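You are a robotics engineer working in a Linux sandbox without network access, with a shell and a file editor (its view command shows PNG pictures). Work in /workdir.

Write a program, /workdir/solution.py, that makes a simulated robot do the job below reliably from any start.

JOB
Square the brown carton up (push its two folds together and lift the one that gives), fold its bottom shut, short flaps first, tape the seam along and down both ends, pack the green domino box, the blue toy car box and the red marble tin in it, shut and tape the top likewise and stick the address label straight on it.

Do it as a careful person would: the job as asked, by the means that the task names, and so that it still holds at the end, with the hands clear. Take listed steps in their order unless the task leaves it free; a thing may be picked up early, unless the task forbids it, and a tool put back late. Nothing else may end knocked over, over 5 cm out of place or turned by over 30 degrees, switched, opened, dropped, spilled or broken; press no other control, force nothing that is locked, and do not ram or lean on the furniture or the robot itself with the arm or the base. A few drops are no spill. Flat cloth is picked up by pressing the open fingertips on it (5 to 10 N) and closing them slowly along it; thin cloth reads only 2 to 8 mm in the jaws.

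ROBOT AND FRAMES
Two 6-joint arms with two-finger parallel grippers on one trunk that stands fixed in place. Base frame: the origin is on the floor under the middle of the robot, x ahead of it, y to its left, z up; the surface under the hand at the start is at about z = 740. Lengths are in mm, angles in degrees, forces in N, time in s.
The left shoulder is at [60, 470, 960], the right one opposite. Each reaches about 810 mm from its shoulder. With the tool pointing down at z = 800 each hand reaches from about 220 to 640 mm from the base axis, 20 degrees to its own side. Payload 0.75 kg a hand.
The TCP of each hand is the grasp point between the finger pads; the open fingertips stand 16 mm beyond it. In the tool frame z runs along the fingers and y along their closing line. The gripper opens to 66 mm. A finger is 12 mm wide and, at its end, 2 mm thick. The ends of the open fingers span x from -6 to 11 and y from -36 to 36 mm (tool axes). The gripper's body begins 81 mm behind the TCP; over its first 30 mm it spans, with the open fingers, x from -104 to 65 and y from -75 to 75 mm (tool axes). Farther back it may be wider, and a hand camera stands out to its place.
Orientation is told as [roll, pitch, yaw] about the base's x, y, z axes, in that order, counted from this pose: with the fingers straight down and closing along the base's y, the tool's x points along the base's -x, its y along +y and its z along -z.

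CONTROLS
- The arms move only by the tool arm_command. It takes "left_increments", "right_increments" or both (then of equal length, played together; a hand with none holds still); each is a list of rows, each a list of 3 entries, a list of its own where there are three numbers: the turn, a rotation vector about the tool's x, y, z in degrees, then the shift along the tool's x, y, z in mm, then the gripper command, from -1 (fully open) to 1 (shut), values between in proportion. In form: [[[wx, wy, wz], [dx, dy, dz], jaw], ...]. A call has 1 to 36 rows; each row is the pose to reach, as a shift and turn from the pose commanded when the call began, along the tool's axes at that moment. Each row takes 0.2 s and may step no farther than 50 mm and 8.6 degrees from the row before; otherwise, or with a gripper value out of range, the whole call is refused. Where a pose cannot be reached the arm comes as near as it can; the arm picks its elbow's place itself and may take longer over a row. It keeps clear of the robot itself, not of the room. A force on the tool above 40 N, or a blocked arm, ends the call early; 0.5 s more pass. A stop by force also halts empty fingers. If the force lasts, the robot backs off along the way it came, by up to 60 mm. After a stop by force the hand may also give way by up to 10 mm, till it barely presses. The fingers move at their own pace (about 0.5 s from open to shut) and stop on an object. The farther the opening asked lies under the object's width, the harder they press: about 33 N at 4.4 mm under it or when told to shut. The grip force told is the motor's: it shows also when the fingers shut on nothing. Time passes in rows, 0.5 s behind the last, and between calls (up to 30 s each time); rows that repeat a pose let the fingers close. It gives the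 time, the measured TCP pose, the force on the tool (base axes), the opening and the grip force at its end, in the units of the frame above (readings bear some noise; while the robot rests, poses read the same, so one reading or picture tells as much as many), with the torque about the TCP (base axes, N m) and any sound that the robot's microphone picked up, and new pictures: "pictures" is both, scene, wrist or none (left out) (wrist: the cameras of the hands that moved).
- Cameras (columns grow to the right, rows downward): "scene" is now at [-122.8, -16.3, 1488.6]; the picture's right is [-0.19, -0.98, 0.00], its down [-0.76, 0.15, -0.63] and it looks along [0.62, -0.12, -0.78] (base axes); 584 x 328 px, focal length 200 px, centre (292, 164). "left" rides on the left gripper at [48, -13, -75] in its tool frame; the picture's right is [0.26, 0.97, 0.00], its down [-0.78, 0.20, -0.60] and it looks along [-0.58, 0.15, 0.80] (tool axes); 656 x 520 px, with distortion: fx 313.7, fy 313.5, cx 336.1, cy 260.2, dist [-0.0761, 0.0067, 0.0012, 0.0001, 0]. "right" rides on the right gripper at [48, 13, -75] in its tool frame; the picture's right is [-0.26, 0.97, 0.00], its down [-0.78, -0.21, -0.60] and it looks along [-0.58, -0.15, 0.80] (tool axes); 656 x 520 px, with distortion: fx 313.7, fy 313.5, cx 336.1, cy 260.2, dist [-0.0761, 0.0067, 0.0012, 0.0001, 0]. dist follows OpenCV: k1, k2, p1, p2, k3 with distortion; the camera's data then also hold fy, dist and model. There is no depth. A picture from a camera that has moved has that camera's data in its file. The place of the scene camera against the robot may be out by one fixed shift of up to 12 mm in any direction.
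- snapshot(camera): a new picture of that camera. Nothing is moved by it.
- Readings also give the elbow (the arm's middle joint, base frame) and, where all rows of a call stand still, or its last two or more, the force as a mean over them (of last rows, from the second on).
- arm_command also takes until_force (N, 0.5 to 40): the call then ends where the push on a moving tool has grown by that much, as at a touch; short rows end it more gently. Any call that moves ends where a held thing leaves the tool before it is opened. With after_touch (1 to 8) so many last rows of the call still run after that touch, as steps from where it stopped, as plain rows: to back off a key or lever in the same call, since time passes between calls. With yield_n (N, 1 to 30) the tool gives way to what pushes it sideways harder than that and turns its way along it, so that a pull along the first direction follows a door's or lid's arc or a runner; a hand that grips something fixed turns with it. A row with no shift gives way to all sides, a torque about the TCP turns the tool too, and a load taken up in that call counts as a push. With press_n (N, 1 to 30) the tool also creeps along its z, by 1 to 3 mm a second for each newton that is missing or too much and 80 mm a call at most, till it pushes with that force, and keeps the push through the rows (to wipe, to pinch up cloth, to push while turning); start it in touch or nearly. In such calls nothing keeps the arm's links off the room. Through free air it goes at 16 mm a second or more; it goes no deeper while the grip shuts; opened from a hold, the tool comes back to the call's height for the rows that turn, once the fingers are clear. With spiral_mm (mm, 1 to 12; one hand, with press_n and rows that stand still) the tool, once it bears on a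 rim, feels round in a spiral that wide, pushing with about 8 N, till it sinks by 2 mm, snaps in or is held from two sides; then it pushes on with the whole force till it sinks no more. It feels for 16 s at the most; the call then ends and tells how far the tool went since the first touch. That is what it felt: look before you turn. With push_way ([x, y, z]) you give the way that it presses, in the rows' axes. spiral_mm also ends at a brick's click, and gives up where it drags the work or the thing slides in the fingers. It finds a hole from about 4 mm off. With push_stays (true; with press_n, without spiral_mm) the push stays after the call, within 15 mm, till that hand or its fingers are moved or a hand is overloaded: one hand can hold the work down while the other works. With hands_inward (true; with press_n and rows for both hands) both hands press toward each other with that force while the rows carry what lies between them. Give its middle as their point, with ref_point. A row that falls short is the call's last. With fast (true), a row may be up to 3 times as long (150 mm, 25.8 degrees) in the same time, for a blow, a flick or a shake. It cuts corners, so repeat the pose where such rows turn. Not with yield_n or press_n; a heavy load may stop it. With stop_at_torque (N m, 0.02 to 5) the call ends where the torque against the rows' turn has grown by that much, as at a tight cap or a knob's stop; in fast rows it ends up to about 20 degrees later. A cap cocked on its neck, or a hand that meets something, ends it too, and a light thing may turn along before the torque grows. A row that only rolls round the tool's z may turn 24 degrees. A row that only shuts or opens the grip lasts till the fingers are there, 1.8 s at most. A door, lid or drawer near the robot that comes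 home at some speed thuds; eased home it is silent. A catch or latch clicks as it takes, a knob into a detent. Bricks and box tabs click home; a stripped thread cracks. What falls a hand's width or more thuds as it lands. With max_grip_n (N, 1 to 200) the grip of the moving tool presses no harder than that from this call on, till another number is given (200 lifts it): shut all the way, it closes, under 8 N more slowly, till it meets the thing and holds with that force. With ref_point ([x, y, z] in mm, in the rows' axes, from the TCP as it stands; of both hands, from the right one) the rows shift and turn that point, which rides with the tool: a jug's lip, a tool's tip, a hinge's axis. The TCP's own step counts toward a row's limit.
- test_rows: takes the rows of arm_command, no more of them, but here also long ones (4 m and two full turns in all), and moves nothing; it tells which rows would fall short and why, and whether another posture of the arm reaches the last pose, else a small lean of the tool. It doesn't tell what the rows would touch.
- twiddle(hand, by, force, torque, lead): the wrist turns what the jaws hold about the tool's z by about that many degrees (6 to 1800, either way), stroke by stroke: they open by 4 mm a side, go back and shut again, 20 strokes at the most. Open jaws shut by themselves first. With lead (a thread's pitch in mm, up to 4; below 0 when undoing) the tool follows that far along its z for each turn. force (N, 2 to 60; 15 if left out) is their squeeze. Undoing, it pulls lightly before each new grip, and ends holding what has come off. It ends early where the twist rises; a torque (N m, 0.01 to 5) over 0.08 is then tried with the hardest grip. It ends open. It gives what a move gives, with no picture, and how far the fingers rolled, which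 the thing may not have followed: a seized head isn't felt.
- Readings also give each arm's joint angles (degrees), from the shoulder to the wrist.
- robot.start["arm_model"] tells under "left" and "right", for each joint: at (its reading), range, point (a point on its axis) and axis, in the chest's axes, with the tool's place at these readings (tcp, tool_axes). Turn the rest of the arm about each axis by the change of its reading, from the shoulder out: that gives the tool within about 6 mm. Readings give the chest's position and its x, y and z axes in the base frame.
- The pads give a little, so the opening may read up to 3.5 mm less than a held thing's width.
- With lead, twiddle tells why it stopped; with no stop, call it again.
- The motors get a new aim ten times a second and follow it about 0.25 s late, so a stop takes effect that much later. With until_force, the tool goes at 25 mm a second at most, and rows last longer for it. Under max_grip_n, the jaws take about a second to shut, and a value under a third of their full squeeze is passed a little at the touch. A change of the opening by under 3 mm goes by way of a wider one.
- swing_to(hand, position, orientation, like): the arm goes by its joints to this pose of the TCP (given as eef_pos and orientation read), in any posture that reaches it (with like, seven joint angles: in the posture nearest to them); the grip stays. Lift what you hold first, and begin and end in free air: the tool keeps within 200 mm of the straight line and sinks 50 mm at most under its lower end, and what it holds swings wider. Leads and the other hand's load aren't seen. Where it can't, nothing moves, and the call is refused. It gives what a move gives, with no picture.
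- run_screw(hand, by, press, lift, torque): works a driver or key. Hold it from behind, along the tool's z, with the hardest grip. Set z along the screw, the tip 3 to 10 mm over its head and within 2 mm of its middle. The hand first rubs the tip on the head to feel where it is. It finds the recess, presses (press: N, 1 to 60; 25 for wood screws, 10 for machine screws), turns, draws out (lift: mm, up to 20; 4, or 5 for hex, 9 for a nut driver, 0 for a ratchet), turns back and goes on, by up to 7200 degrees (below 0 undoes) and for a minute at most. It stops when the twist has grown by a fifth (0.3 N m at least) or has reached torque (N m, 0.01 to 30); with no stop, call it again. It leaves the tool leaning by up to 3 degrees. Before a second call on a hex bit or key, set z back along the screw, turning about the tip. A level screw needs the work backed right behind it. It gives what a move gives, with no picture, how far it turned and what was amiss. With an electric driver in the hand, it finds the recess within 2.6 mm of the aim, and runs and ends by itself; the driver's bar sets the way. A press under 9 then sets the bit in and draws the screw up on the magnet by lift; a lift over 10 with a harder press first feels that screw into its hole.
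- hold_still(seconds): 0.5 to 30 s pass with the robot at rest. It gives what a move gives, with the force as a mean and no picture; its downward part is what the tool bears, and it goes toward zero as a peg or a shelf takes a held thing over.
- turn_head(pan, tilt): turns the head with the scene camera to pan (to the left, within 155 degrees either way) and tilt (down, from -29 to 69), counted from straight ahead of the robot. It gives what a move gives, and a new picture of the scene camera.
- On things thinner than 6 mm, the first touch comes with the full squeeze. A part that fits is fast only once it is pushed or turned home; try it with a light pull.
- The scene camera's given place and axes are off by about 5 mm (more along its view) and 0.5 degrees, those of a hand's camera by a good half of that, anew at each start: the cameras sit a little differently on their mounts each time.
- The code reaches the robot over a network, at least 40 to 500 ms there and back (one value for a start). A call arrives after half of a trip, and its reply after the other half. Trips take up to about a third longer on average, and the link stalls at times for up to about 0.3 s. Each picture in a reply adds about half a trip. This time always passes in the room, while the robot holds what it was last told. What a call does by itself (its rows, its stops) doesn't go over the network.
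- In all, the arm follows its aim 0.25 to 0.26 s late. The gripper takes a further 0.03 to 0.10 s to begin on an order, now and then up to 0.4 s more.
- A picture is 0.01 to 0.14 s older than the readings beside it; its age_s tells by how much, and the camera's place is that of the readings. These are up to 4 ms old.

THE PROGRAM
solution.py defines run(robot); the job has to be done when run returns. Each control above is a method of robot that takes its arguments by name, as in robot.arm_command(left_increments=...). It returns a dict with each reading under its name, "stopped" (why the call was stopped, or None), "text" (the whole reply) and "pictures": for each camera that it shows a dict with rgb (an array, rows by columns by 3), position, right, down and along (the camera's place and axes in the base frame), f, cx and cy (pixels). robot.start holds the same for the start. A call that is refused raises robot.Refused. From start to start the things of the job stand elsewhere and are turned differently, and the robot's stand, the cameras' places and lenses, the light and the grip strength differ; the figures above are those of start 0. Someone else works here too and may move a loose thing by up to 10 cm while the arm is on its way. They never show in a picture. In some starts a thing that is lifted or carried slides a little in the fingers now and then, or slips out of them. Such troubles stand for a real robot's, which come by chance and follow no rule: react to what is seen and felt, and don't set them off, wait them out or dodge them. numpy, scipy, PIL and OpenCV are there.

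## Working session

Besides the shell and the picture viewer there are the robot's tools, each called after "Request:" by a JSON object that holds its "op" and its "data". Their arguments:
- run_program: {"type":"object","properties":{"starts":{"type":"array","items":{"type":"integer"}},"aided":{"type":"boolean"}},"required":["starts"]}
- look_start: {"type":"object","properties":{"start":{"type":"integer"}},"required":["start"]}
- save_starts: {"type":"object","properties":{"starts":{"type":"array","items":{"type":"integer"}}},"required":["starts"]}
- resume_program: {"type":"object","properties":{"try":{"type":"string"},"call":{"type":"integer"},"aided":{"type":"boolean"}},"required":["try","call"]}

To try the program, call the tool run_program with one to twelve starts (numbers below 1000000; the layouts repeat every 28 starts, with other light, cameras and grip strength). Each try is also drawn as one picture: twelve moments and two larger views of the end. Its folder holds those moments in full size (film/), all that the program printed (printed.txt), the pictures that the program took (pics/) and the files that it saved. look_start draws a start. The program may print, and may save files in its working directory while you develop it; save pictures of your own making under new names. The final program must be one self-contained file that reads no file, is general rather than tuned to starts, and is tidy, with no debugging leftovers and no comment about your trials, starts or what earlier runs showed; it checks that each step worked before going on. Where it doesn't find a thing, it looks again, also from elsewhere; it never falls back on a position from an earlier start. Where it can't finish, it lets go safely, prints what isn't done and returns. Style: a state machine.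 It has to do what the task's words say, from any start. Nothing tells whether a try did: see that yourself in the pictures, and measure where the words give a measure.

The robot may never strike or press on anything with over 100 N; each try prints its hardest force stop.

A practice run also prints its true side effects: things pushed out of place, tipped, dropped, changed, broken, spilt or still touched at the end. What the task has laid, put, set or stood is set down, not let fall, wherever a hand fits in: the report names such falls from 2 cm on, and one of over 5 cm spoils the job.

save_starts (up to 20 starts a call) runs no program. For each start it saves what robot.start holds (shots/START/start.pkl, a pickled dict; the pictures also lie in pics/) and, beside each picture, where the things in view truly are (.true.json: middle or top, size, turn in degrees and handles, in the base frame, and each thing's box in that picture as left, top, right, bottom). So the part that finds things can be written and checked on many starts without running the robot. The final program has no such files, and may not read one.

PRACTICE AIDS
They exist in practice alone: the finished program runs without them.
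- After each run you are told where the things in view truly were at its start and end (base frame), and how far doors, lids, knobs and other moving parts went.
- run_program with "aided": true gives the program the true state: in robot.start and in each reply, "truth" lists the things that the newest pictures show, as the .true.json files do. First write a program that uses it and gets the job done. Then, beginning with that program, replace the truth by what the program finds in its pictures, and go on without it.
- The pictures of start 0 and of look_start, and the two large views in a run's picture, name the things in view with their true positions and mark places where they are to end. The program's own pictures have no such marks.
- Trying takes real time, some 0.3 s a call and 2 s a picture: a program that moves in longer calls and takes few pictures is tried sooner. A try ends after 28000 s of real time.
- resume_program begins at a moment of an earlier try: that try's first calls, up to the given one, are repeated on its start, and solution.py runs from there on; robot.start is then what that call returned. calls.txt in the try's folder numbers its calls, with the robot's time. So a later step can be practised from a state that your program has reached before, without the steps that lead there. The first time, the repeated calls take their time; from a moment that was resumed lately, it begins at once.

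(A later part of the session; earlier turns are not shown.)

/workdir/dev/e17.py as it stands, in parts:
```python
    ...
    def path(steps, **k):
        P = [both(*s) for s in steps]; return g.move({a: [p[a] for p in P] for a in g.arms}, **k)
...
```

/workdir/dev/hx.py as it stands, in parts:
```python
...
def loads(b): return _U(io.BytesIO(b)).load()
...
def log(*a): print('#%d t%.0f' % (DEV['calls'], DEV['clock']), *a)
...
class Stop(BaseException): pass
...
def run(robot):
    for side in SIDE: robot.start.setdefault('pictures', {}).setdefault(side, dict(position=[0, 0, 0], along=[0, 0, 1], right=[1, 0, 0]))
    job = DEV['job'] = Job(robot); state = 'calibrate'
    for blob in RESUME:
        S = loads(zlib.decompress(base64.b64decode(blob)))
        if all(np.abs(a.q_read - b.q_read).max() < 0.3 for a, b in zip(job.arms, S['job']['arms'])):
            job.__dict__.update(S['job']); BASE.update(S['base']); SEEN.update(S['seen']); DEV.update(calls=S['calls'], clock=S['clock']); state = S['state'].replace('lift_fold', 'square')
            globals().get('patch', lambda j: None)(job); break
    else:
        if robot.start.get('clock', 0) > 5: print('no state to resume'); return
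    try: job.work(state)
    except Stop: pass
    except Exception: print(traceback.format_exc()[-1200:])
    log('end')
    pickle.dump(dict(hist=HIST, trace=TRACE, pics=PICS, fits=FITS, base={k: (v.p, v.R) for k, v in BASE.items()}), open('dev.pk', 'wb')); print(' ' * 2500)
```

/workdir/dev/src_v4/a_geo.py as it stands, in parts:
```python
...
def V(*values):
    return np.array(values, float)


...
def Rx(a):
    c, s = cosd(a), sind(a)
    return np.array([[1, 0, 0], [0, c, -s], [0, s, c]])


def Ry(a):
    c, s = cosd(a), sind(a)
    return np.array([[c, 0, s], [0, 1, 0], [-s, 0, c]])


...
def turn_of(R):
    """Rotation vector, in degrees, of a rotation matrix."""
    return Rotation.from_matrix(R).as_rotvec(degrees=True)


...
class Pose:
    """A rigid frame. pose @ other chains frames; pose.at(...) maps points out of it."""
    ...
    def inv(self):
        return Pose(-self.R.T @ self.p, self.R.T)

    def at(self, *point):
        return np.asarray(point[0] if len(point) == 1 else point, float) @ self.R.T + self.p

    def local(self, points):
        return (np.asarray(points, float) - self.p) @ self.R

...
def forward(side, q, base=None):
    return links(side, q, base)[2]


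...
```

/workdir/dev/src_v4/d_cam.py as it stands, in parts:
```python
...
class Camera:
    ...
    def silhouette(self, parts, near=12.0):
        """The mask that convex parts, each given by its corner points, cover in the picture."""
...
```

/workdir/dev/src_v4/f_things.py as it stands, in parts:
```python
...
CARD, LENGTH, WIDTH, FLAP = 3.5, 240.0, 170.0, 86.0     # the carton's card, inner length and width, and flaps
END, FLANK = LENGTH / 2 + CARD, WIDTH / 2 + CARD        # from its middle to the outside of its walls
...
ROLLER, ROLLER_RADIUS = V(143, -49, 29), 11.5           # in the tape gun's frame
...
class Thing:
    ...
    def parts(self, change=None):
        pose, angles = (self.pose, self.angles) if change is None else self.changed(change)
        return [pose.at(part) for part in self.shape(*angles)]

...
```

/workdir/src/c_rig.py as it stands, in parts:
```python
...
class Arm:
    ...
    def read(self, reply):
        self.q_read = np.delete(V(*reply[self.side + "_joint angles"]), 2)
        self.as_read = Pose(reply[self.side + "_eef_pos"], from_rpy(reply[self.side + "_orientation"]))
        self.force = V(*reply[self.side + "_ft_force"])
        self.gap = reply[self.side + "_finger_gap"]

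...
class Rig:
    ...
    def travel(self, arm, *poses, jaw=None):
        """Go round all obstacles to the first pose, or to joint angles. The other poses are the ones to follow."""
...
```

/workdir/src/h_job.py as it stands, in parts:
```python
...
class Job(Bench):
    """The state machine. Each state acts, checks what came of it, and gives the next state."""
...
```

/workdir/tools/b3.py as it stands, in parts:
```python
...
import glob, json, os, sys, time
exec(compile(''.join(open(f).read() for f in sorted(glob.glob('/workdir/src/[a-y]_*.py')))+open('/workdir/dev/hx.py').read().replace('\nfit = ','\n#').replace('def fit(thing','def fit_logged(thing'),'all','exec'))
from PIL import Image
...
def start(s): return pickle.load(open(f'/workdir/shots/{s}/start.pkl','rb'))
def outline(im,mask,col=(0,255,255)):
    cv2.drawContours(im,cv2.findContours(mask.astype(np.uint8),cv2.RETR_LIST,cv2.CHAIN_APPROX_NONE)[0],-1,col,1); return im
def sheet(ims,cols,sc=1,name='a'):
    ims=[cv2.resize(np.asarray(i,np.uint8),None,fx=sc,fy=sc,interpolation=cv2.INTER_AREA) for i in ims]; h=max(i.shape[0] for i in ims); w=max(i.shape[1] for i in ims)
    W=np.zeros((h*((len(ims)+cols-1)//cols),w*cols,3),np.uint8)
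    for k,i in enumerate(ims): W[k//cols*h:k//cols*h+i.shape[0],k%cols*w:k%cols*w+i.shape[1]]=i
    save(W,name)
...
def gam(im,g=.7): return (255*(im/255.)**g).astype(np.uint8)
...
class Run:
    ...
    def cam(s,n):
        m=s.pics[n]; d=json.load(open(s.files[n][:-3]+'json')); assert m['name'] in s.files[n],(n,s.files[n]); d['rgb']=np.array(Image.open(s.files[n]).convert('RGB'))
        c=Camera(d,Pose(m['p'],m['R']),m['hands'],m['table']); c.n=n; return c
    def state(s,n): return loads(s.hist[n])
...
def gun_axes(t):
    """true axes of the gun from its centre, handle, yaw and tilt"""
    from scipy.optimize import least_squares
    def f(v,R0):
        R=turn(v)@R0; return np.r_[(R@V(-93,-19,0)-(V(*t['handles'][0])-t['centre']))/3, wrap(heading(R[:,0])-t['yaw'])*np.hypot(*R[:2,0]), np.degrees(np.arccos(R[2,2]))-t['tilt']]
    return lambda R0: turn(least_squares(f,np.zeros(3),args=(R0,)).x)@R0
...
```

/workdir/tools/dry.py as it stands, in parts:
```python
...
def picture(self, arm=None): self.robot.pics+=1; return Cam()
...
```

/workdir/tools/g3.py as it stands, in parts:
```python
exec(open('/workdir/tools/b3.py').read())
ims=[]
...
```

View /workdir/view/a.png

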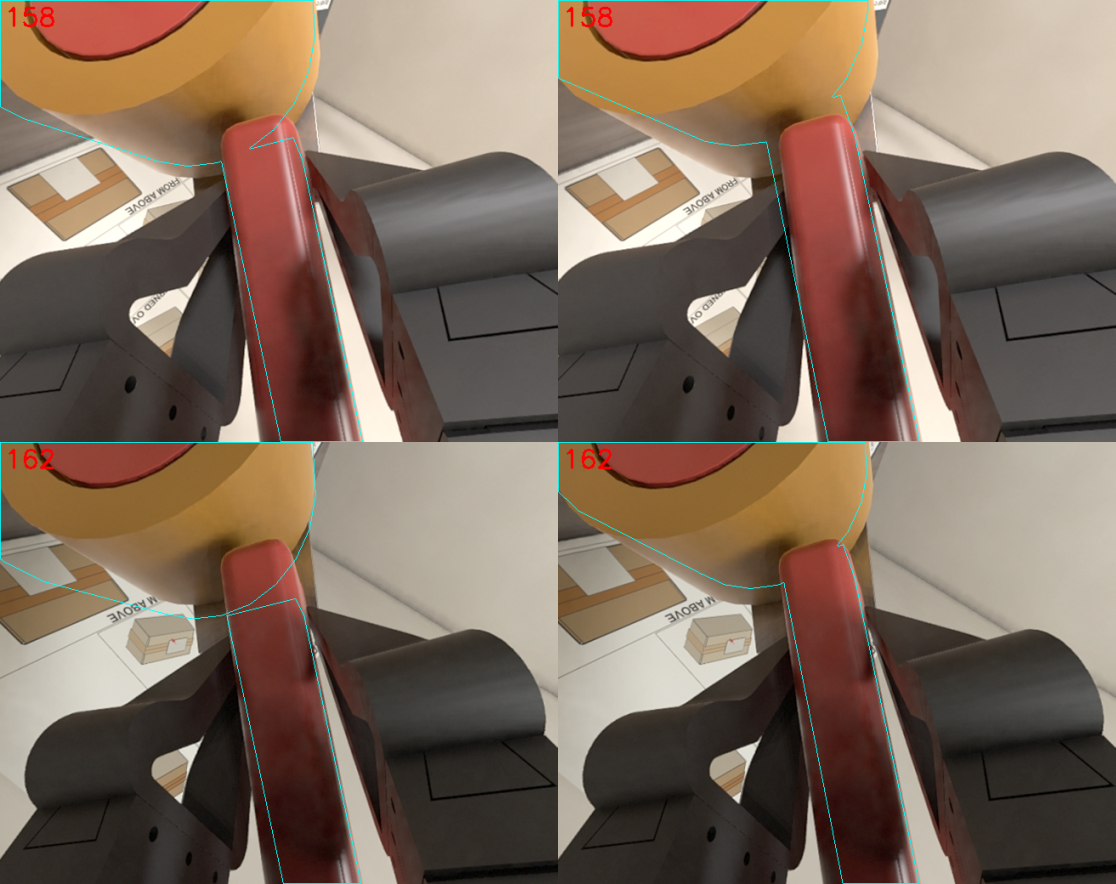

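```bash
cd /workdir && cat >> tools/b3.py <<'EOF'
def inhand(R):
    """true pose of the gun against the nominal hold, at each call while it is held"""
    out=[]; hold=None
    for n,t in R.T.items():
        A=t['arms']['right']; T={x['name']:x for x in t['truth'] or []}; tg=T.get('red tape gun')
        if A['held']!='tape gun': hold=None; continue
        P=forward('right',A['q'])
        if hold is None: hold=P.inv()@Pose(*t['things']['tape gun'][:2]); out.append('\n')
        if not tg: continue
        G=P@hold; Rt=gun_axes(tg)(G.R); Gt=Pose(V(*tg['centre'])-Rt@V(0,0,29),Rt)
        out.append((n,t['where'].split()[0][:5],turn_of(G.R.T@Rt).round().astype(int),Gt.local(P.p).round().astype(int),G.local(Gt.at(ROLLER))-ROLLER,A['gap']))
    return out
EOF
python3 - <<'EOF'
exec(open('/workdir/tools/b3.py').read())
import os
for d in sorted(glob.glob('/workdir/runs/0[5-7]*_start*')):
    if not os.path.exists(d+'/dev.pk'): continue
    try: R=Run(d.split('/')[-1].replace('_start','/')); o=inhand(R)
    except Exception as e: continue
    k=0
    for x in o:
        if x=='\n': k=0; print('\n',d[-12:],end=': '); continue
        k+=1
        if k in(1,2,3,5,12): print(x[0],x[2],x[3],end=' | ')
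EOF
```

```text
 s/063_start7: 321 [-1  2 -1] [-34 -19  19] | 322 [0 2 0] [-34 -18  19] | 323 [-1  2  0] [-34 -18  19] | 325 [-3  2 -1] [-34 -18  20] | 
 s/064_start7: 210 [0 3 0] [-34 -17  19] | 211 [ 0  3 -1] [-35 -18  18] | 212 [-1  3 -2] [-38 -17  18] | 214 [-1  3 -1] [-37 -18  17] | 221 [-1  3 -1] [-38 -17  18] | 
 s/064_start7: 274 [0 0 0] [-34 -17  20] | 275 [-2  0  0] [-35 -17  20] | 276 [ 0  0 -1] [-38 -17  19] | 278 [ 0  0 -1] [-38 -18  19] | 285 [ 0  0 -1] [-38 -18  19] | 
 /066_start14: 174 [0 1 0] [-25 -20  19] | 175 [ 1  1 -1] [-25 -21  18] | 176 [ 1  1 -1] [-43 -12  12] | 178 [ 1  1 -1] [-43 -12  12] | 185 [ 1  1 -2] [-39 -10  13] | 
 s/067_start7: 206 [-1  4 -2] [-33 -18  26] | 207 [-4  9  0] [-34 -17  25] | 208 [ 0 10 -1] [-35 -17  24] | 210 [ 0 10 -1] [-36 -18  24] | 217 [-1 10 -1] [-36 -17  24] | 
 /070_start25: 154 [-1  7  0] [-37 -14  18] | 155 [ 1 13  0] [-37 -14  18] | 156 [ 0 13 -1] [-35 -21  15] | 158 [ 0 13 -1] [-35 -21  16] | 165 [-1 13  1] [-36 -20  15] | 
 /070_start25: 216 [-2  7 -1] [-37 -13  18] | 217 [-2 12  0] [-37 -13  18] | 218 [ 0 13 -1] [-35 -21  15] | 220 [ 0 13  0] [-34 -21  16] | 227 [ 0 13  1] [-37 -20  15] | 
 /070_start25: 275 [-1  7 -1] [-37 -14  18] | 276 [-1 12 -1] [-38 -13  17] | 277 [-1 13 -1] [-35 -20  15] | 279 [ 0 13 -1] [-35 -21  15] | 286 [ 0 12  1] [-37 -21  15] | 
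 /070_start25: 336 [-1  7 -1] [-38 -13  19] | 337 [ 0 13  0] [-38 -13  19] | 338 [ 0 13 -1] [-36 -20  16] | 340 [ 1 13 -1] [-36 -20  16] | 347 [ 0 13  1] [-37 -21  16] | 
 s/070_start7: 158 [1 7 0] [-48 -16  19] | 159 [ 0 11  0] [-48 -17  17] | 160 [-2 11 -1] [-50 -17  14] | 162 [ 0 12 -1] [-50 -18  14] | 169 [-4  8  5] [-51 -16  15] | 
 s/070_start7: 217 [1 1 0] [-36 -17  20] | 218 [0 0 0] [-36 -17  19] | 219 [ 0  0 -1] [-38 -17  18] | 221 [ 0  0 -1] [-39 -18  18] | 228 [0 0 0] [-39 -18  18] | 
 s/070_start7: 280 [1 0 0] [-37 -17  19] | 281 [0 0 0] [-37 -17  20] | 282 [ 0  0 -1] [-40 -18  17] | 284 [ 1  0 -1] [-39 -17  18] | 291 [ 0  0 -1] [-39 -17  17] | 
 s/070_start7: 343 [-1  0  0] [-36 -16  19] | 344 [0 1 0] [-36 -17  19] | 345 [-1  1  0] [-38 -18  17] | 347 [ 0  1 -1] [-38 -17  17] | 354 [ 1  1 -1] [-38 -17  18] | 
 s/070_start7: 407 [0 0 0] [-37 -17  19] | 408 [ 1  0 -1] [-37 -17  19] | 409 [ 0  0 -1] [-39 -18  18] | 411 [ 1  0 -1] [-39 -18  17] | 418 [0 0 0] [-39 -18  17] | 
```

```bash
cd /workdir && ls runs/070_start25/film | head -30; python3 - <<'EOF'
exec(open('/workdir/tools/b3.py').read())
for f in sorted(glob.glob('/workdir/runs/070_start25/film/*'))[-3:]: print(f, Image.open(f).size)
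R=Run('070/25')
for n in range(143,158): t=R.T[n]; A=t['arms']['right']; print(n,t['where'],A['force'],A['gap'],A['q'].round())
EOF
```

```text
00_0s.png
01_43s.png
02_99s.png
03_141s.png
04_193s.png
05_240s.png
06_323s.png
07_445s.png
08_567s.png
09_616s.png
10_699s.png
11_788s.png
/workdir/runs/070_start25/film/09_616s.png (640, 400)
/workdir/runs/070_start25/film/10_699s.png (640, 400)
/workdir/runs/070_start25/film/11_788s.png (640, 400)
143 hold_shut:1670 view>picture [-5.8 -4.2 -4.8] 65.8 [ 42.  23.  60.  10.  81. 132.]
144 fetch_gun:1678 pick_up>locate [-1.2  0.3 -0.4] 65.8 [-5. 30. 72.  9. 83. -8.]
145 fetch_gun:1678 pick_up>locate [-1.2  0.3 -0.4] 65.8 [-5. 30. 72.  9. 83. -8.]
146 fetch_gun:1678 pick_up>travel [ 6.1 -1.1 -3.6] 65.8 [ -6.  21. 122. 116.  10.  51.]
147 fetch_gun:1678 pick_up>travel [ 1.9 -0.6 -1.5] 65.8 [ -6.  21. 122. 116.  10.  51.]
148 fetch_gun:1678 pick_up>glide [-6.2  0.4  4.1] 65.8 [ -6.  22. 122. 117.  10.  49.]
149 fetch_gun:1678 pick_up>settle [ 1.1 -1.3 -0.8] 65.8 [ -6.  22. 122. 115.  10.  51.]
150 fetch_gun:1678 pick_up>settle [ 1.4 -0.4 -0.5] 65.8 [ -6.  22. 122. 119.  10.  48.]
151 fetch_gun:1678 pick_up>picture [ 1.4 -0.4 -0.5] 65.8 [ -6.  22. 122. 119.  10.  48.]
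152 fetch_gun:1678 pick_up>glide [-6.4 -0.4  3.3] 44.1 [ -6.  32. 117. 116.  11.  51.]
153 fetch_gun:1678 pick_up>grip [-3.   0.1  2.9] 22.1 [ -6.  32. 117. 116.  11.  50.]
154 fetch_gun:1678 pick_up>rise [  6.8  -0.3 -10.2] 22.0 [ -6.  29. 119. 115.  10.  51.]
155 fetch_gun:1678 pick_up>rise [ 7.2 -1.1 -7.7] 22.1 [ -6.  22. 122. 117.  10.  49.]
156 tape:1700 travel>glide [-12.   -0.2  -3.7] 22.1 [  4.  39.  65.  68.  66. -44.]
157 tape:1700 travel>glide [ 6.3  0.1 -4.7] 22.1 [  4.  39.  65.  68.  66. -44.]
```

View /workdir/runs/070_start25/film.png

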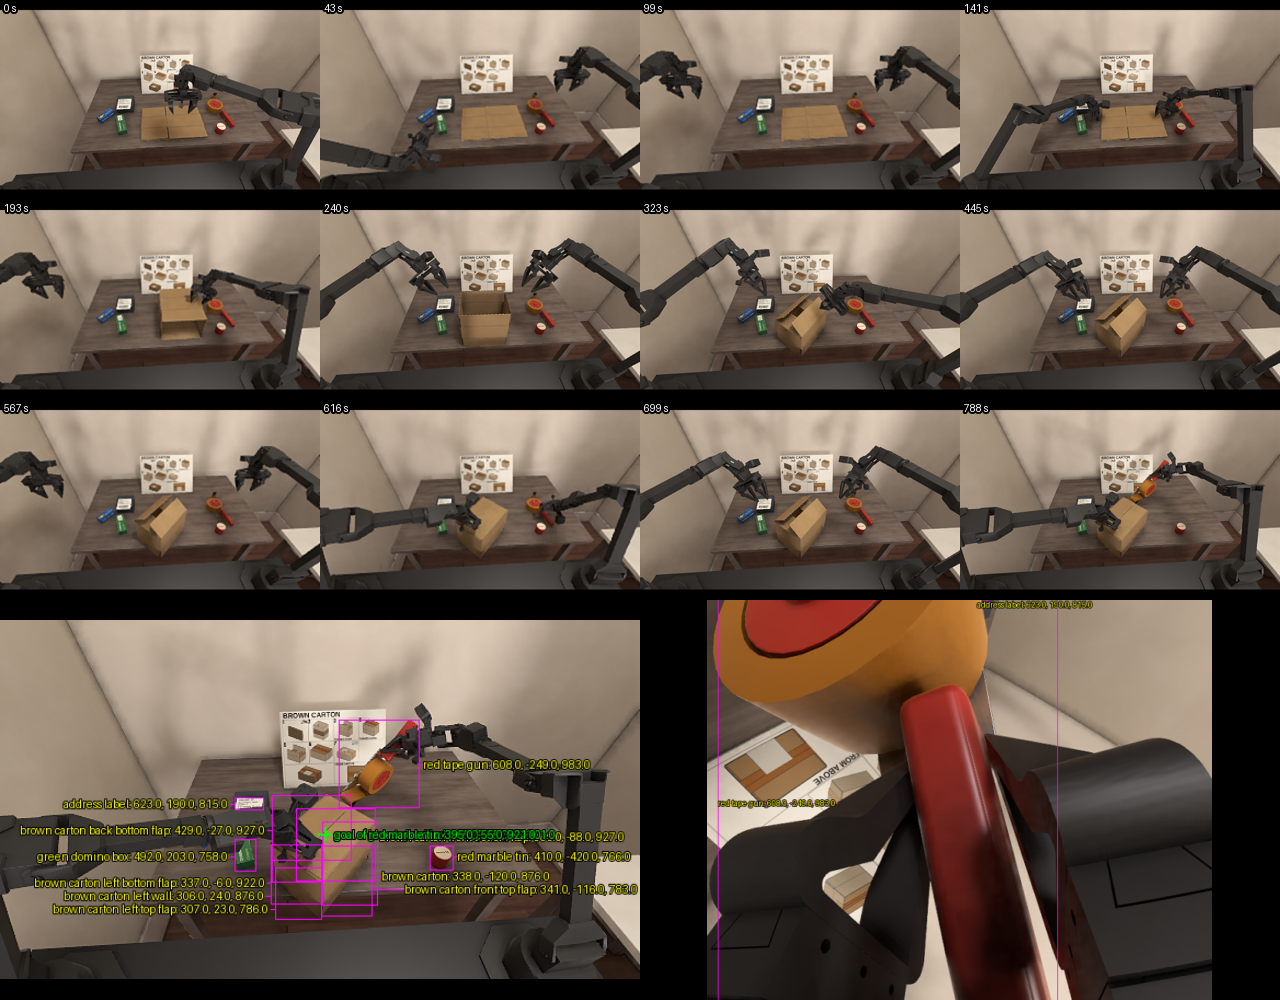

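```bash
cd /workdir && cat > dev/x43.py <<'EOF'

def tape(self):
    left, right, carton = self.left, self.right, self.carton.pose
    top, wall = self.crease + CARD / 2, END + ROLLER_RADIUS
    def tool(along, height, pitch):
        return carton @ Pose((along, 0, height), Ry(pitch) @ Rx(90)) @ Pose(-ROLLER) @ right.hold.inv()
    for a, h, p in ((wall + 20, 35, 120), (wall + 20, 35, 135), (wall, 40, 90), (60, 45, 110)):
        self.travel(right, tool(a, top + h, p), tool(wall + 20, top - 30, 135), tool(wall, top, 120), tool(0, top, 90), tool(-wall, top, 38))
        cams = [self.picture(x) for x in (right, left, None)]
        log([c.n for c in cams])
    raise Stop()
Job.tape = tape
EOF
tools/mk x=x43.py 070/25:155 070/7:159 070/7:218
```

```text
070_start25 155
070_start7 159
070_start7 218
built 01:48:38
```

Request:
{"op": "resume_program", "data": {"try": "070_start25", "call": 155, "aided": true}}

```text
start 25: the program ran to its end; ended at 366 s after 0 calls; force stops 0; side effects: carton back bottom is still touched; carton front bottom is still touched; pc gun is still touched; picture: runs/072_start25/film.png
truly, at the start (base frame, mm): green domino box middle [492.0, 203.0, 758.0], turned 16.0 degrees; brown carton inside top [460.0, -45.0, 828.0], turned -90.0 degrees; blue toy car box middle [572.0, 318.0, 760.0], turned 139.0 degrees; red marble tin middle [410.0, -420.0, 766.0], turned -90.0 degrees; address label middle [623.0, 190.0, 815.0], turned -90.0 degrees; brown carton back bottom flap middle [411.0, -215.0, 752.0], turned to 0.0 degrees (shut 90.0, open 0.0); brown carton front bottom flap middle [411.0, -45.0, 742.0], turned to 0.0 degrees (shut 90.0, open 0.0); brown carton left bottom flap middle [415.0, -10.0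, 749.0], turned to 0.0 degrees (shut 90.0, open 0.0); brown carton back wall middle [505.0, -215.0, 752.0], turned to 178.0 degrees (shut 90.0, open 0.0); brown carton left wall middle [505.0, -10.0, 749.0], turned to 2.0 degrees (shut 90.0, open 0.0); brown carton back top flap middle [599.0, -215.0, 752.0], turned to 0.0 degrees (shut 90.0, open 0.0); brown carton front top flap middle [599.0, -45.0, 742.0], turned to 0.0 degrees (shut 90.0, open 0.0); brown carton left top flap middle [595.0, -10.0, 749.0], turned to 0.0 degrees (shut 90.0, open 0.0)
truly, at the end (base frame, mm): brown carton middle [351.0, -119.0, 876.0], turned -41.0 degrees; green domino box middle [492.0, 203.0, 758.0], turned 16.0 degrees; brown carton inside top [407.0, -53.0, 921.0], turned -41.0 degrees; blue toy car box middle [572.0, 318.0, 760.0], turned 139.0 degrees; red marble tin middle [410.0, -420.0, 766.0], turned -90.0 degrees; address label middle [623.0, 190.0, 815.0], turned -90.0 degrees; brown carton left bottom flap middle [350.0, -5.0, 921.0], turned to 91.9 degrees (shut 90.0, open 0.0); red tape gun middle [575.0, -461.0, 825.0], turned 10.0 degrees; brown carton front bottom flap middle [379.0, -86.0, 927.0], turned to 90.3 degrees (shut 90.0, open 0.0); brown carton left wall middle [319.0, 25.0, 876.0], turned to 87.8 degrees (shut 90.0, open 0.0); brown carton back bottom flap middle [441.0, -25.0, 927.0], turned to 90.3 degrees (shut 90.0, open 0.0); brown carton left top flap middle [319.0, 25.0, 786.0], turned to 0.0 degrees (shut 90.0, open 0.0); brown carton front top flap middle [354.0, -116.0, 783.0], turned to 4.7 degrees (shut 90.0, open 0.0); label feeder middle [656.0, 190.0, 777.0], turned -90.0 degrees
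truly, parts that move: brown carton back bottom flap turns from 90 (shut) to 0 (open) degrees: 0 at the start, 0 to 90.3 on the way, 90.3 at the end; brown carton front bottom flap turns from 90 (shut) to 0 (open) degrees: 0 at the start, 0 to 90.4 on the way, 90.3 at the end; brown carton left bottom flap turns from 90 (shut) to 0 (open) degrees: 0 at the start, 0 to 151.1 on the way, 91.9 at the end; brown carton back wall turns from 90 (shut) to 0 (open) degrees: 178 at the start, 45 to 178 on the way, 92.2 at the end; brown carton left wall turns from 90 (shut) to 0 (open) degrees: 2 at the start, 2 to 135 on the way, 87.8 at the end; brown carton back top flap turns from 90 (shut) to 0 (open) degrees: 0 at the start, -5.6 to 2.3 on the way, -3.1 at the end; brown carton front top flap turns from 90 (shut) to 0 (open) degrees: 0 at the start, -0.6 to 5.4 on the way, 4.7 at the end; brown carton left top flap turns from 90 (shut) to 0 (open) degrees: 0 at the start, 0 to 0 on the way, 0 at the end
no state to resume
```

Request:
{"op": "resume_program", "data": {"try": "070_start7", "call": 159, "aided": true}}

```text
start 7: the program ran to its end; ended at 404 s after 0 calls; force stops 0; side effects: carton left bottom is still touched; carton back bottom is still touched; picture: runs/073_start7/film.png
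truly, at the start (base frame, mm): brown carton middle [426.0, -65.0, 742.0], turned -90.0 degrees; green domino box middle [370.0, 183.0, 758.0], turned 28.0 degrees; brown carton inside top [381.0, -65.0, 828.0], turned -90.0 degrees; blue toy car box middle [471.0, 357.0, 760.0], turned -71.0 degrees; red marble tin middle [294.0, -446.0, 766.0], turned -81.0 degrees; address label middle [579.0, 170.0, 815.0], turned -119.0 degrees; brown carton front bottom flap middle [332.0, -65.0, 742.0], turned to 0.0 degrees (shut 90.0, open 0.0); brown carton left bottom flap middle [336.0, -29.0, 749.0], turned to 0.0 degrees (shut 90.0, open 0.0); brown carton back bottom flap middle [332.0, -234.0, 752.0], turned to 0.0 degrees (shut 90.0, open 0.0); brown carton left wall middle [426.0, -30.0, 749.0], turned to 2.0 degrees (shut 90.0, open 0.0); brown carton back wall middle [425.0, -235.0, 752.0], turned to 178.0 degrees (shut 90.0, open 0.0); brown carton front top flap middle [520.0, -65.0, 742.0], turned to 0.0 degrees (shut 90.0, open 0.0); brown carton left top flap middle [516.0, -30.0, 749.0], turned to 0.0 degrees (shut 90.0, open 0.0); brown carton back top flap middle [519.0, -235.0, 752.0], turned to 0.0 degrees (shut 90.0, open 0.0); label feeder middle [607.0, 154.0, 777.0], turned -119.0 degrees; red tape gun middle [521.0, -446.0, 769.0], turned -10.0 degrees
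truly, at the end (base frame, mm): brown carton middle [387.0, -65.0, 876.0], turned -53.0 degrees; green domino box middle [370.0, 183.0, 758.0], turned 28.0 degrees; brown carton inside top [456.0, -13.0, 921.0], turned -53.0 degrees; blue toy car box middle [471.0, 357.0, 760.0], turned -71.0 degrees; red marble tin middle [294.0, -446.0, 766.0], turned -81.0 degrees; address label middle [579.0, 170.0, 815.0], turned -119.0 degrees; brown carton left bottom flap middle [405.0, 55.0, 902.0], turned to 119.0 degrees (shut 90.0, open 0.0); brown carton left wall middle [382.0, 85.0, 876.0], turned to 90.6 degrees (shut 90.0, open 0.0); brown carton back bottom flap middle [526.0, 43.0, 970.0], turned to -2.3 degrees (shut 90.0, open 0.0); red tape gun middle [516.0, -456.0, 769.0], turned -2.0 degrees; brown carton front bottom flap middle [388.0, -65.0, 970.0], turned to 1.3 degrees (shut 90.0, open 0.0); brown carton back wall middle [524.0, 41.0, 876.0], turned to 89.4 degrees (shut 90.0, open 0.0); brown carton left top flap middle [382.0, 85.0, 786.0], turned to -0.0 degrees (shut 90.0, open 0.0); brown carton right bottom flap middle [504.0, -76.0, 915.0], turned to 100.9 degrees (shut 90.0, open 0.0); brown carton back top flap middle [522.0, 40.0, 783.0], turned to 4.0 degrees (shut 90.0, open 0.0); brown carton front top flap middle [387.0, -66.0, 783.0], turned to -1.0 degrees (shut 90.0, open 0.0)
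truly, parts that move: brown carton front bottom flap turns from 90 (shut) to 0 (open) degrees: 0 at the start, 0 to 1.5 on the way, 1.3 at the end; brown carton left bottom flap turns from 90 (shut) to 0 (open) degrees: 0 at the start, 0 to 172 on the way, 119 at the end; brown carton back bottom flap turns from 90 (shut) to 0 (open) degrees: 0 at the start, -2.4 to 0 on the way, -2.3 at the end; brown carton left wall turns from 90 (shut) to 0 (open) degrees: 2 at the start, 2 to 135 on the way, 90.6 at the end; brown carton back wall turns from 90 (shut) to 0 (open) degrees: 178 at the start, 45 to 178 on the way, 89.4 at the end; brown carton front top flap turns from 90 (shut) to 0 (open) degrees: 0 at the start, -1 to 1.8 on the way, -1 at the end; brown carton left top flap turns from 90 (shut) to 0 (open) degrees: 0 at the start, 0 to 0 on the way, -0 at the end; brown carton back top flap turns from 90 (shut) to 0 (open) degrees: 0 at the start, -0.8 to 8.1 on the way, 4 at the end
no state to resume
```

```bash
cd /workdir && tools/log 072; tools/log 073; python3 - <<'EOF'
exec(open('/workdir/tools/b3.py').read())
R=Run('072/25'); ns=sorted(R.pics); ims=[]
for n in ns:
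    c=R.cam(n); S=R.state(155)['job']; g=S['gun']; g.pose=Pose(*R.T[n]['things']['tape gun'][:2])
    if R.pics[n]['name']=='right': continue
    im=outline(gam(c.rgb),c.silhouette(g.parts())); ims.append(im[90:430,500:930].repeat(3,0).repeat(3,1)[::2,::2] if im.shape[1]>700 else im)
sheet(ims,4,.6)
EOF
```

```text
01:59:08
-- 072_start25
no state to resume
01:59:08
-- 073_start7
no state to resumeTraceback (most recent call last):
  File "<stdin>", line 2, in <module>
  File "<string>", line 25, in __init__
FileNotFoundError: [Errno 2] No such file or directory: '/workdir/runs/072_start25/dev.pk'
```

View /workdir/view/a.png

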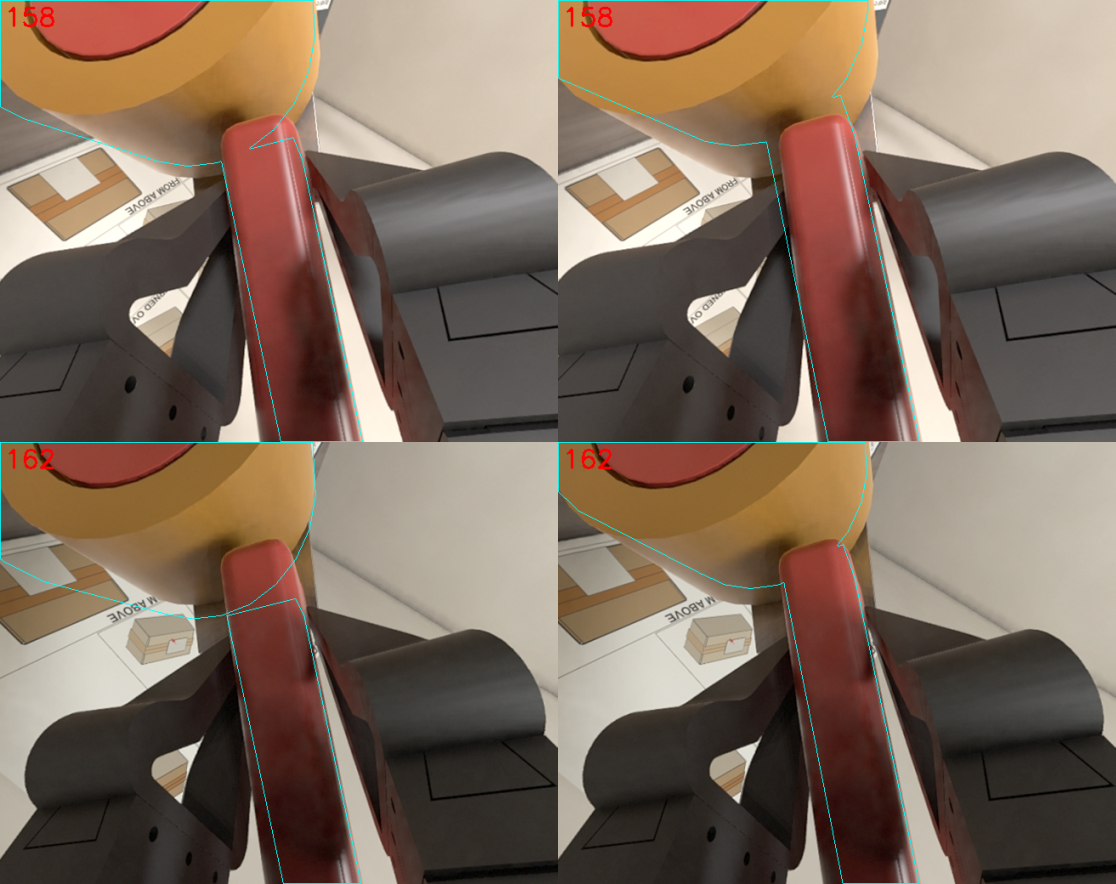

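```bash
cd /workdir && python3 - <<'EOF'
s=open('dev/hx.py').read()
s=s.replace('''    for blob in RESUME:
        S = loads(zlib.decompress(base64.b64decode(blob)))
        if all(np.abs(a.q_read - b.q_read).max() < 0.3 for a, b in zip(job.arms, S['job']['arms'])):
            job.__dict__.update(S['job']);''','''    off = lambda S: max(np.abs(a.q_read - b.q_read).max() for a, b in zip(job.arms, S['job']['arms']))
    for S in sorted((loads(zlib.decompress(base64.b64decode(blob))) for blob in RESUME), key=off):
        if off(S) < 5 and robot.start.get('clock', 0) > 5:
            print('resumed, off by %.1f' % off(S))
            job.__dict__.update(S['job']);''')
open('dev/hx.py','w').write(s)
EOF
tools/mk x=x43.py 070/25:155
```

```text
070_start25 155
built 01:59:52
```

Request:
{"op": "resume_program", "data": {"try": "070_start25", "call": 155, "aided": true}}

```text
start 25: the program ran to its end; ended at 366 s after 0 calls; force stops 0; side effects: carton back bottom is still touched; carton front bottom is still touched; pc gun is still touched; picture: runs/074_start25/film.png
truly, at the start (base frame, mm): green domino box middle [492.0, 203.0, 758.0], turned 16.0 degrees; brown carton inside top [460.0, -45.0, 828.0], turned -90.0 degrees; blue toy car box middle [572.0, 318.0, 760.0], turned 139.0 degrees; red marble tin middle [410.0, -420.0, 766.0], turned -90.0 degrees; address label middle [623.0, 190.0, 815.0], turned -90.0 degrees; brown carton back bottom flap middle [411.0, -215.0, 752.0], turned to 0.0 degrees (shut 90.0, open 0.0); brown carton front bottom flap middle [411.0, -45.0, 742.0], turned to 0.0 degrees (shut 90.0, open 0.0); brown carton left bottom flap middle [415.0, -10.0, 749.0], turned to 0.0 degrees (shut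 90.0, open 0.0); brown carton back wall middle [505.0, -215.0, 752.0], turned to 178.0 degrees (shut 90.0, open 0.0); brown carton left wall middle [505.0, -10.0, 749.0], turned to 2.0 degrees (shut 90.0, open 0.0); brown carton back top flap middle [599.0, -215.0, 752.0], turned to 0.0 degrees (shut 90.0, open 0.0); brown carton front top flap middle [599.0, -45.0, 742.0], turned to 0.0 degrees (shut 90.0, open 0.0); brown carton left top flap middle [595.0, -10.0, 749.0], turned to 0.0 degrees (shut 90.0, open 0.0)
truly, at the end (base frame, mm): brown carton middle [351.0, -119.0, 876.0], turned -41.0 degrees; green domino box middle [492.0, 203.0, 758.0], turned 16.0 degrees; brown carton inside top [407.0, -53.0, 921.0], turned -41.0 degrees; red marble tin middle [410.0, -420.0, 766.0], turned -90.0 degrees; address label middle [623.0, 190.0, 815.0], turned -90.0 degrees; brown carton left bottom flap middle [350.0, -5.0, 921.0], turned to 91.9 degrees (shut 90.0, open 0.0); red tape gun middle [575.0, -461.0, 825.0], turned 10.0 degrees; brown carton front bottom flap middle [379.0, -86.0, 927.0], turned to 90.3 degrees (shut 90.0, open 0.0); brown carton left wall middle [319.0, 25.0, 876.0], turned to 87.8 degrees (shut 90.0, open 0.0); brown carton back bottom flap middle [441.0, -25.0, 927.0], turned to 90.3 degrees (shut 90.0, open 0.0); brown carton back wall middle [470.0, 8.0, 877.0], turned to 92.2 degrees (shut 90.0, open 0.0); brown carton right bottom flap middle [470.0, -106.0, 922.0], turned to 92.2 degrees (shut 90.0, open 0.0); brown carton left top flap middle [319.0, 25.0, 786.0], turned to 0.0 degrees (shut 90.0, open 0.0); brown carton front top flap middle [354.0, -116.0, 783.0], turned to 4.7 degrees (shut 90.0, open 0.0); brown carton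 right wall middle [502.0, -136.0, 877.0], turned to 87.8 degrees (shut 90.0, open 0.0); label feeder middle [656.0, 190.0, 777.0], turned -90.0 degrees
truly, parts that move: brown carton back bottom flap turns from 90 (shut) to 0 (open) degrees: 0 at the start, 0 to 90.3 on the way, 90.3 at the end; brown carton front bottom flap turns from 90 (shut) to 0 (open) degrees: 0 at the start, 0 to 90.3 on the way, 90.3 at the end; brown carton left bottom flap turns from 90 (shut) to 0 (open) degrees: 0 at the start, 0 to 91.9 on the way, 91.9 at the end; brown carton back wall turns from 90 (shut) to 0 (open) degrees: 178 at the start, 92.2 to 178 on the way, 92.2 at the end; brown carton left wall turns from 90 (shut) to 0 (open) degrees: 2 at the start, 2 to 87.8 on the way, 87.8 at the end; brown carton back top flap turns from 90 (shut) to 0 (open) degrees: 0 at the start, 0 to 0 on the way, 0 at the end; brown carton front top flap turns from 90 (shut) to 0 (open) degrees: 0 at the start, 0 to 4.7 on the way, 4.7 at the end; brown carton left top flap turns from 90 (shut) to 0 (open) degrees: 0 at the start, 0 to 0 on the way, 0 at the end
no state to resume
```

```bash
cd /workdir && tools/log 074; python3 - <<'EOF'
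exec(open('/workdir/tools/b3.py').read())
R=Run('074/25'); ns=sorted(R.pics); ims=[]
for n in ns:
    c=R.cam(n); S=R.state(155)['job']; g=S['gun']; g.pose=Pose(*R.T[n]['things']['tape gun'][:2])
    if R.pics[n]['name']=='right': continue
    im=outline(gam(c.rgb),c.silhouette(g.parts())); ims.append(im[90:430,500:930].repeat(3,0).repeat(3,1)[::2,::2] if im.shape[1]>700 else im)
sheet(ims,4,.6)
EOF
```

```text
02:00:31
-- 074_start25
no state to resumeTraceback (most recent call last):
  File "<stdin>", line 2, in <module>
  File "<string>", line 25, in __init__
FileNotFoundError: [Errno 2] No such file or directory: '/workdir/runs/074_start25/dev.pk'
```

View /workdir/view/a.png

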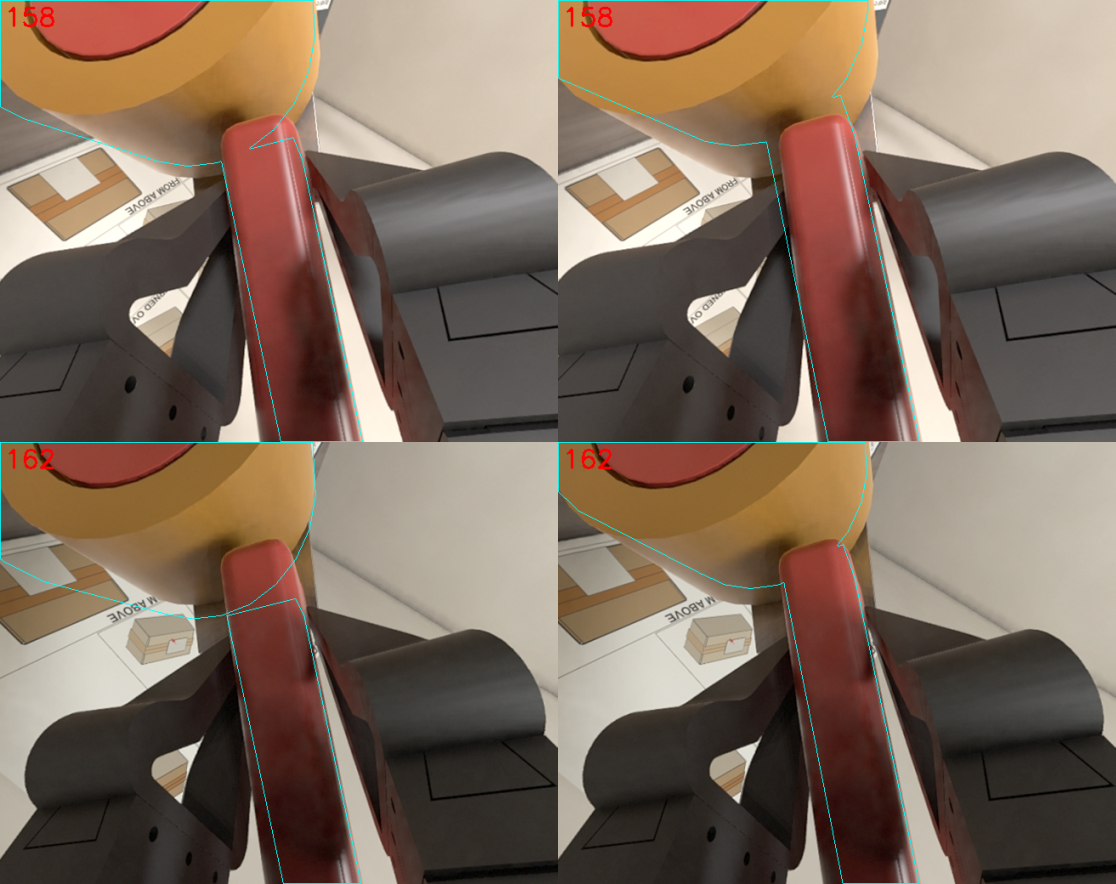

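```bash
cd /workdir && python3 - <<'EOF'
s=open('dev/hx.py').read()
s=s.replace("if off(S) < 5 and robot.start","if robot.start")
s=s.replace("print('resumed, off by %.1f' % off(S))","print('resumed, off by', *[a.q_read - b.q_read for a, b in zip(job.arms, S['job']['arms'])])")
open('dev/hx.py','w').write(s)
EOF
tools/mk x=x43.py 070/25:155; grep -n "def run(robot)" -A14 dev/hx.py | cut -c1-220
```

```text
070_start25 155
built 02:00:44
97:def run(robot):
98-    for side in SIDE: robot.start.setdefault('pictures', {}).setdefault(side, dict(position=[0, 0, 0], along=[0, 0, 1], right=[1, 0, 0]))
99-    job = DEV['job'] = Job(robot); state = 'calibrate'
100-    off = lambda S: max(np.abs(a.q_read - b.q_read).max() for a, b in zip(job.arms, S['job']['arms']))
101-    for S in sorted((loads(zlib.decompress(base64.b64decode(blob))) for blob in RESUME), key=off):
102-        if robot.start.get('clock', 0) > 5:
103-            print('resumed, off by', *[a.q_read - b.q_read for a, b in zip(job.arms, S['job']['arms'])])
104-            job.__dict__.update(S['job']); BASE.update(S['base']); SEEN.update(S['seen']); DEV.update(calls=S['calls'], clock=S['clock']); state = S['state'].replace('lift_fold', 'square')
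105-            globals().get('patch', lambda j: None)(job); break
106-    else:
107-        if robot.start.get('clock', 0) > 5: print('no state to resume'); return
108-    try: job.work(state)
109-    except Stop: pass
110-    except Exception: print(traceback.format_exc()[-1200:])
111-    log('end')
```

Request:
{"op": "resume_program", "data": {"try": "070_start25", "call": 155, "aided": true}}

```text
start 25: the program ran to its end; ended at 385 s after 16 calls; force stops 0; side effects: carton back bottom is still touched; carton front bottom is still touched; pc gun is still touched; picture: runs/075_start25/film.png
truly, at the start (base frame, mm): green domino box middle [492.0, 203.0, 758.0], turned 16.0 degrees; brown carton inside top [460.0, -45.0, 828.0], turned -90.0 degrees; blue toy car box middle [572.0, 318.0, 760.0], turned 139.0 degrees; red marble tin middle [410.0, -420.0, 766.0], turned -90.0 degrees; address label middle [623.0, 190.0, 815.0], turned -90.0 degrees; brown carton back bottom flap middle [411.0, -215.0, 752.0], turned to 0.0 degrees (shut 90.0, open 0.0); brown carton front bottom flap middle [411.0, -45.0, 742.0], turned to 0.0 degrees (shut 90.0, open 0.0); brown carton left bottom flap middle [415.0, -10.0, 749.0], turned to 0.0 degrees (shut 90.0, open 0.0); brown carton back wall middle [505.0, -215.0, 752.0], turned to 178.0 degrees (shut 90.0, open 0.0); brown carton left wall middle [505.0, -10.0, 749.0], turned to 2.0 degrees (shut 90.0, open 0.0); brown carton back top flap middle [599.0, -215.0, 752.0], turned to 0.0 degrees (shut 90.0, open 0.0); brown carton front top flap middle [599.0, -45.0, 742.0], turned to 0.0 degrees (shut 90.0, open 0.0); brown carton left top flap middle [595.0, -10.0, 749.0],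 turned to 0.0 degrees (shut 90.0, open 0.0)
truly, at the end (base frame, mm): brown carton middle [350.0, -119.0, 876.0], turned -41.0 degrees; green domino box middle [492.0, 203.0, 758.0], turned 16.0 degrees; brown carton inside top [407.0, -53.0, 921.0], turned -41.0 degrees; blue toy car box middle [572.0, 318.0, 760.0], turned 139.0 degrees; red marble tin middle [410.0, -420.0, 766.0], turned -90.0 degrees; address label middle [623.0, 190.0, 815.0], turned -90.0 degrees; brown carton left bottom flap middle [350.0, -5.0, 921.0], turned to 91.9 degrees (shut 90.0, open 0.0); red tape gun middle [525.0, -155.0, 1077.0], turned 109.0 degrees; brown carton front bottom flap middle [379.0, -86.0, 927.0], turned to 90.3 degrees (shut 90.0, open 0.0); brown carton left wall middle [319.0, 25.0, 876.0], turned to 87.8 degrees (shut 90.0, open 0.0); brown carton back bottom flap middle [441.0, -25.0, 927.0], turned to 90.3 degrees (shut 90.0, open 0.0); brown carton back wall middle [470.0, 8.0, 877.0], turned to 92.2 degrees (shut 90.0, open 0.0); brown carton right bottom flap middle [470.0, -106.0, 922.0], turned to 92.2 degrees (shut 90.0, open 0.0); brown carton left top flap middle [319.0, 25.0, 786.0], turned to 0.0 degrees (shut 90.0, open 0.0); brown carton front top flap middle [353.0, -116.0, 783.0], turned to 4.5 degrees (shut 90.0, open 0.0); brown carton right wall middle [502.0, -136.0, 877.0], turned to 87.8 degrees (shut 90.0, open 0.0)
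truly, parts that move: brown carton back bottom flap turns from 90 (shut) to 0 (open) degrees: 0 at the start, 0 to 90.3 on the way, 90.3 at the end; brown carton front bottom flap turns from 90 (shut) to 0 (open) degrees: 0 at the start, 0 to 90.3 on the way, 90.3 at the end; brown carton left bottom flap turns from 90 (shut) to 0 (open) degrees: 0 at the start, 0 to 91.9 on the way, 91.9 at the end; brown carton back wall turns from 90 (shut) to 0 (open) degrees: 178 at the start, 92.2 to 178 on the way, 92.2 at the end; brown carton left wall turns from 90 (shut) to 0 (open) degrees: 2 at the start, 2 to 87.8 on the way, 87.8 at the end; brown carton back top flap turns from 90 (shut) to 0 (open) degrees: 0 at the start, 0 to 0 on the way, 0 at the end; brown carton front top flap turns from 90 (shut) to 0 (open) degrees: 0 at the start, 0 to 4.7 on the way, 4.5 at the end; brown carton left top flap turns from 90 (shut) to 0 (open) degrees: 0 at the start, 0 to 0 on the way, 0 at the end
```

```bash
cd /workdir && tools/log 075; python3 - <<'EOF'
exec(open('/workdir/tools/b3.py').read())
R=Run('075/25'); ns=sorted(R.pics); ims=[]
for n in ns:
    c=R.cam(n); S=R.state(155)['job']; g=S['gun']; g.pose=Pose(*R.T[n]['things']['tape gun'][:2])
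    if R.pics[n]['name']=='right': continue
    im=outline(gam(c.rgb),c.silhouette(g.parts())); ims.append(im[90:430,500:930].repeat(3,0).repeat(3,1)[::2,::2] if im.shape[1]>700 else im)
sheet(ims,4,.6)
EOF
```

```text
02:01:57
-- 075_start25
resumed, off by [0.3 0.2 -0.3 -0.6 -0.5 1.2] [0.9 0.9 -0.1 5.3 -0.5 -4.5]
#159 t374 [157, 158, 159]
#163 t377 [161, 162, 163]
#167 t381 [165, 166, 167]
#171 t385 [169, 170, 171]
#171 t385 endTraceback (most recent call last):
  File "<stdin>", line 4, in <module>
  File "<string>", line 31, in state
KeyError: 155
```

```bash
cd /workdir && python3 - <<'EOF'
exec(open('/workdir/tools/b3.py').read())
S=Run('070/25').state(155)['job']; R=Run('075/25'); ns=sorted(R.pics); ims=[]
for n in ns:
    c=R.cam(n);  g=S['gun']; g.pose=Pose(*R.T[n]['things']['tape gun'][:2])
    if R.pics[n]['name']=='right': continue
    im=outline(gam(c.rgb),c.silhouette(g.parts())); ims.append(im[90:430,500:930].repeat(3,0).repeat(3,1)[::2,::2] if im.shape[1]>700 else im)
sheet(ims,4,.6)
EOF
```

```text
(no output)
```

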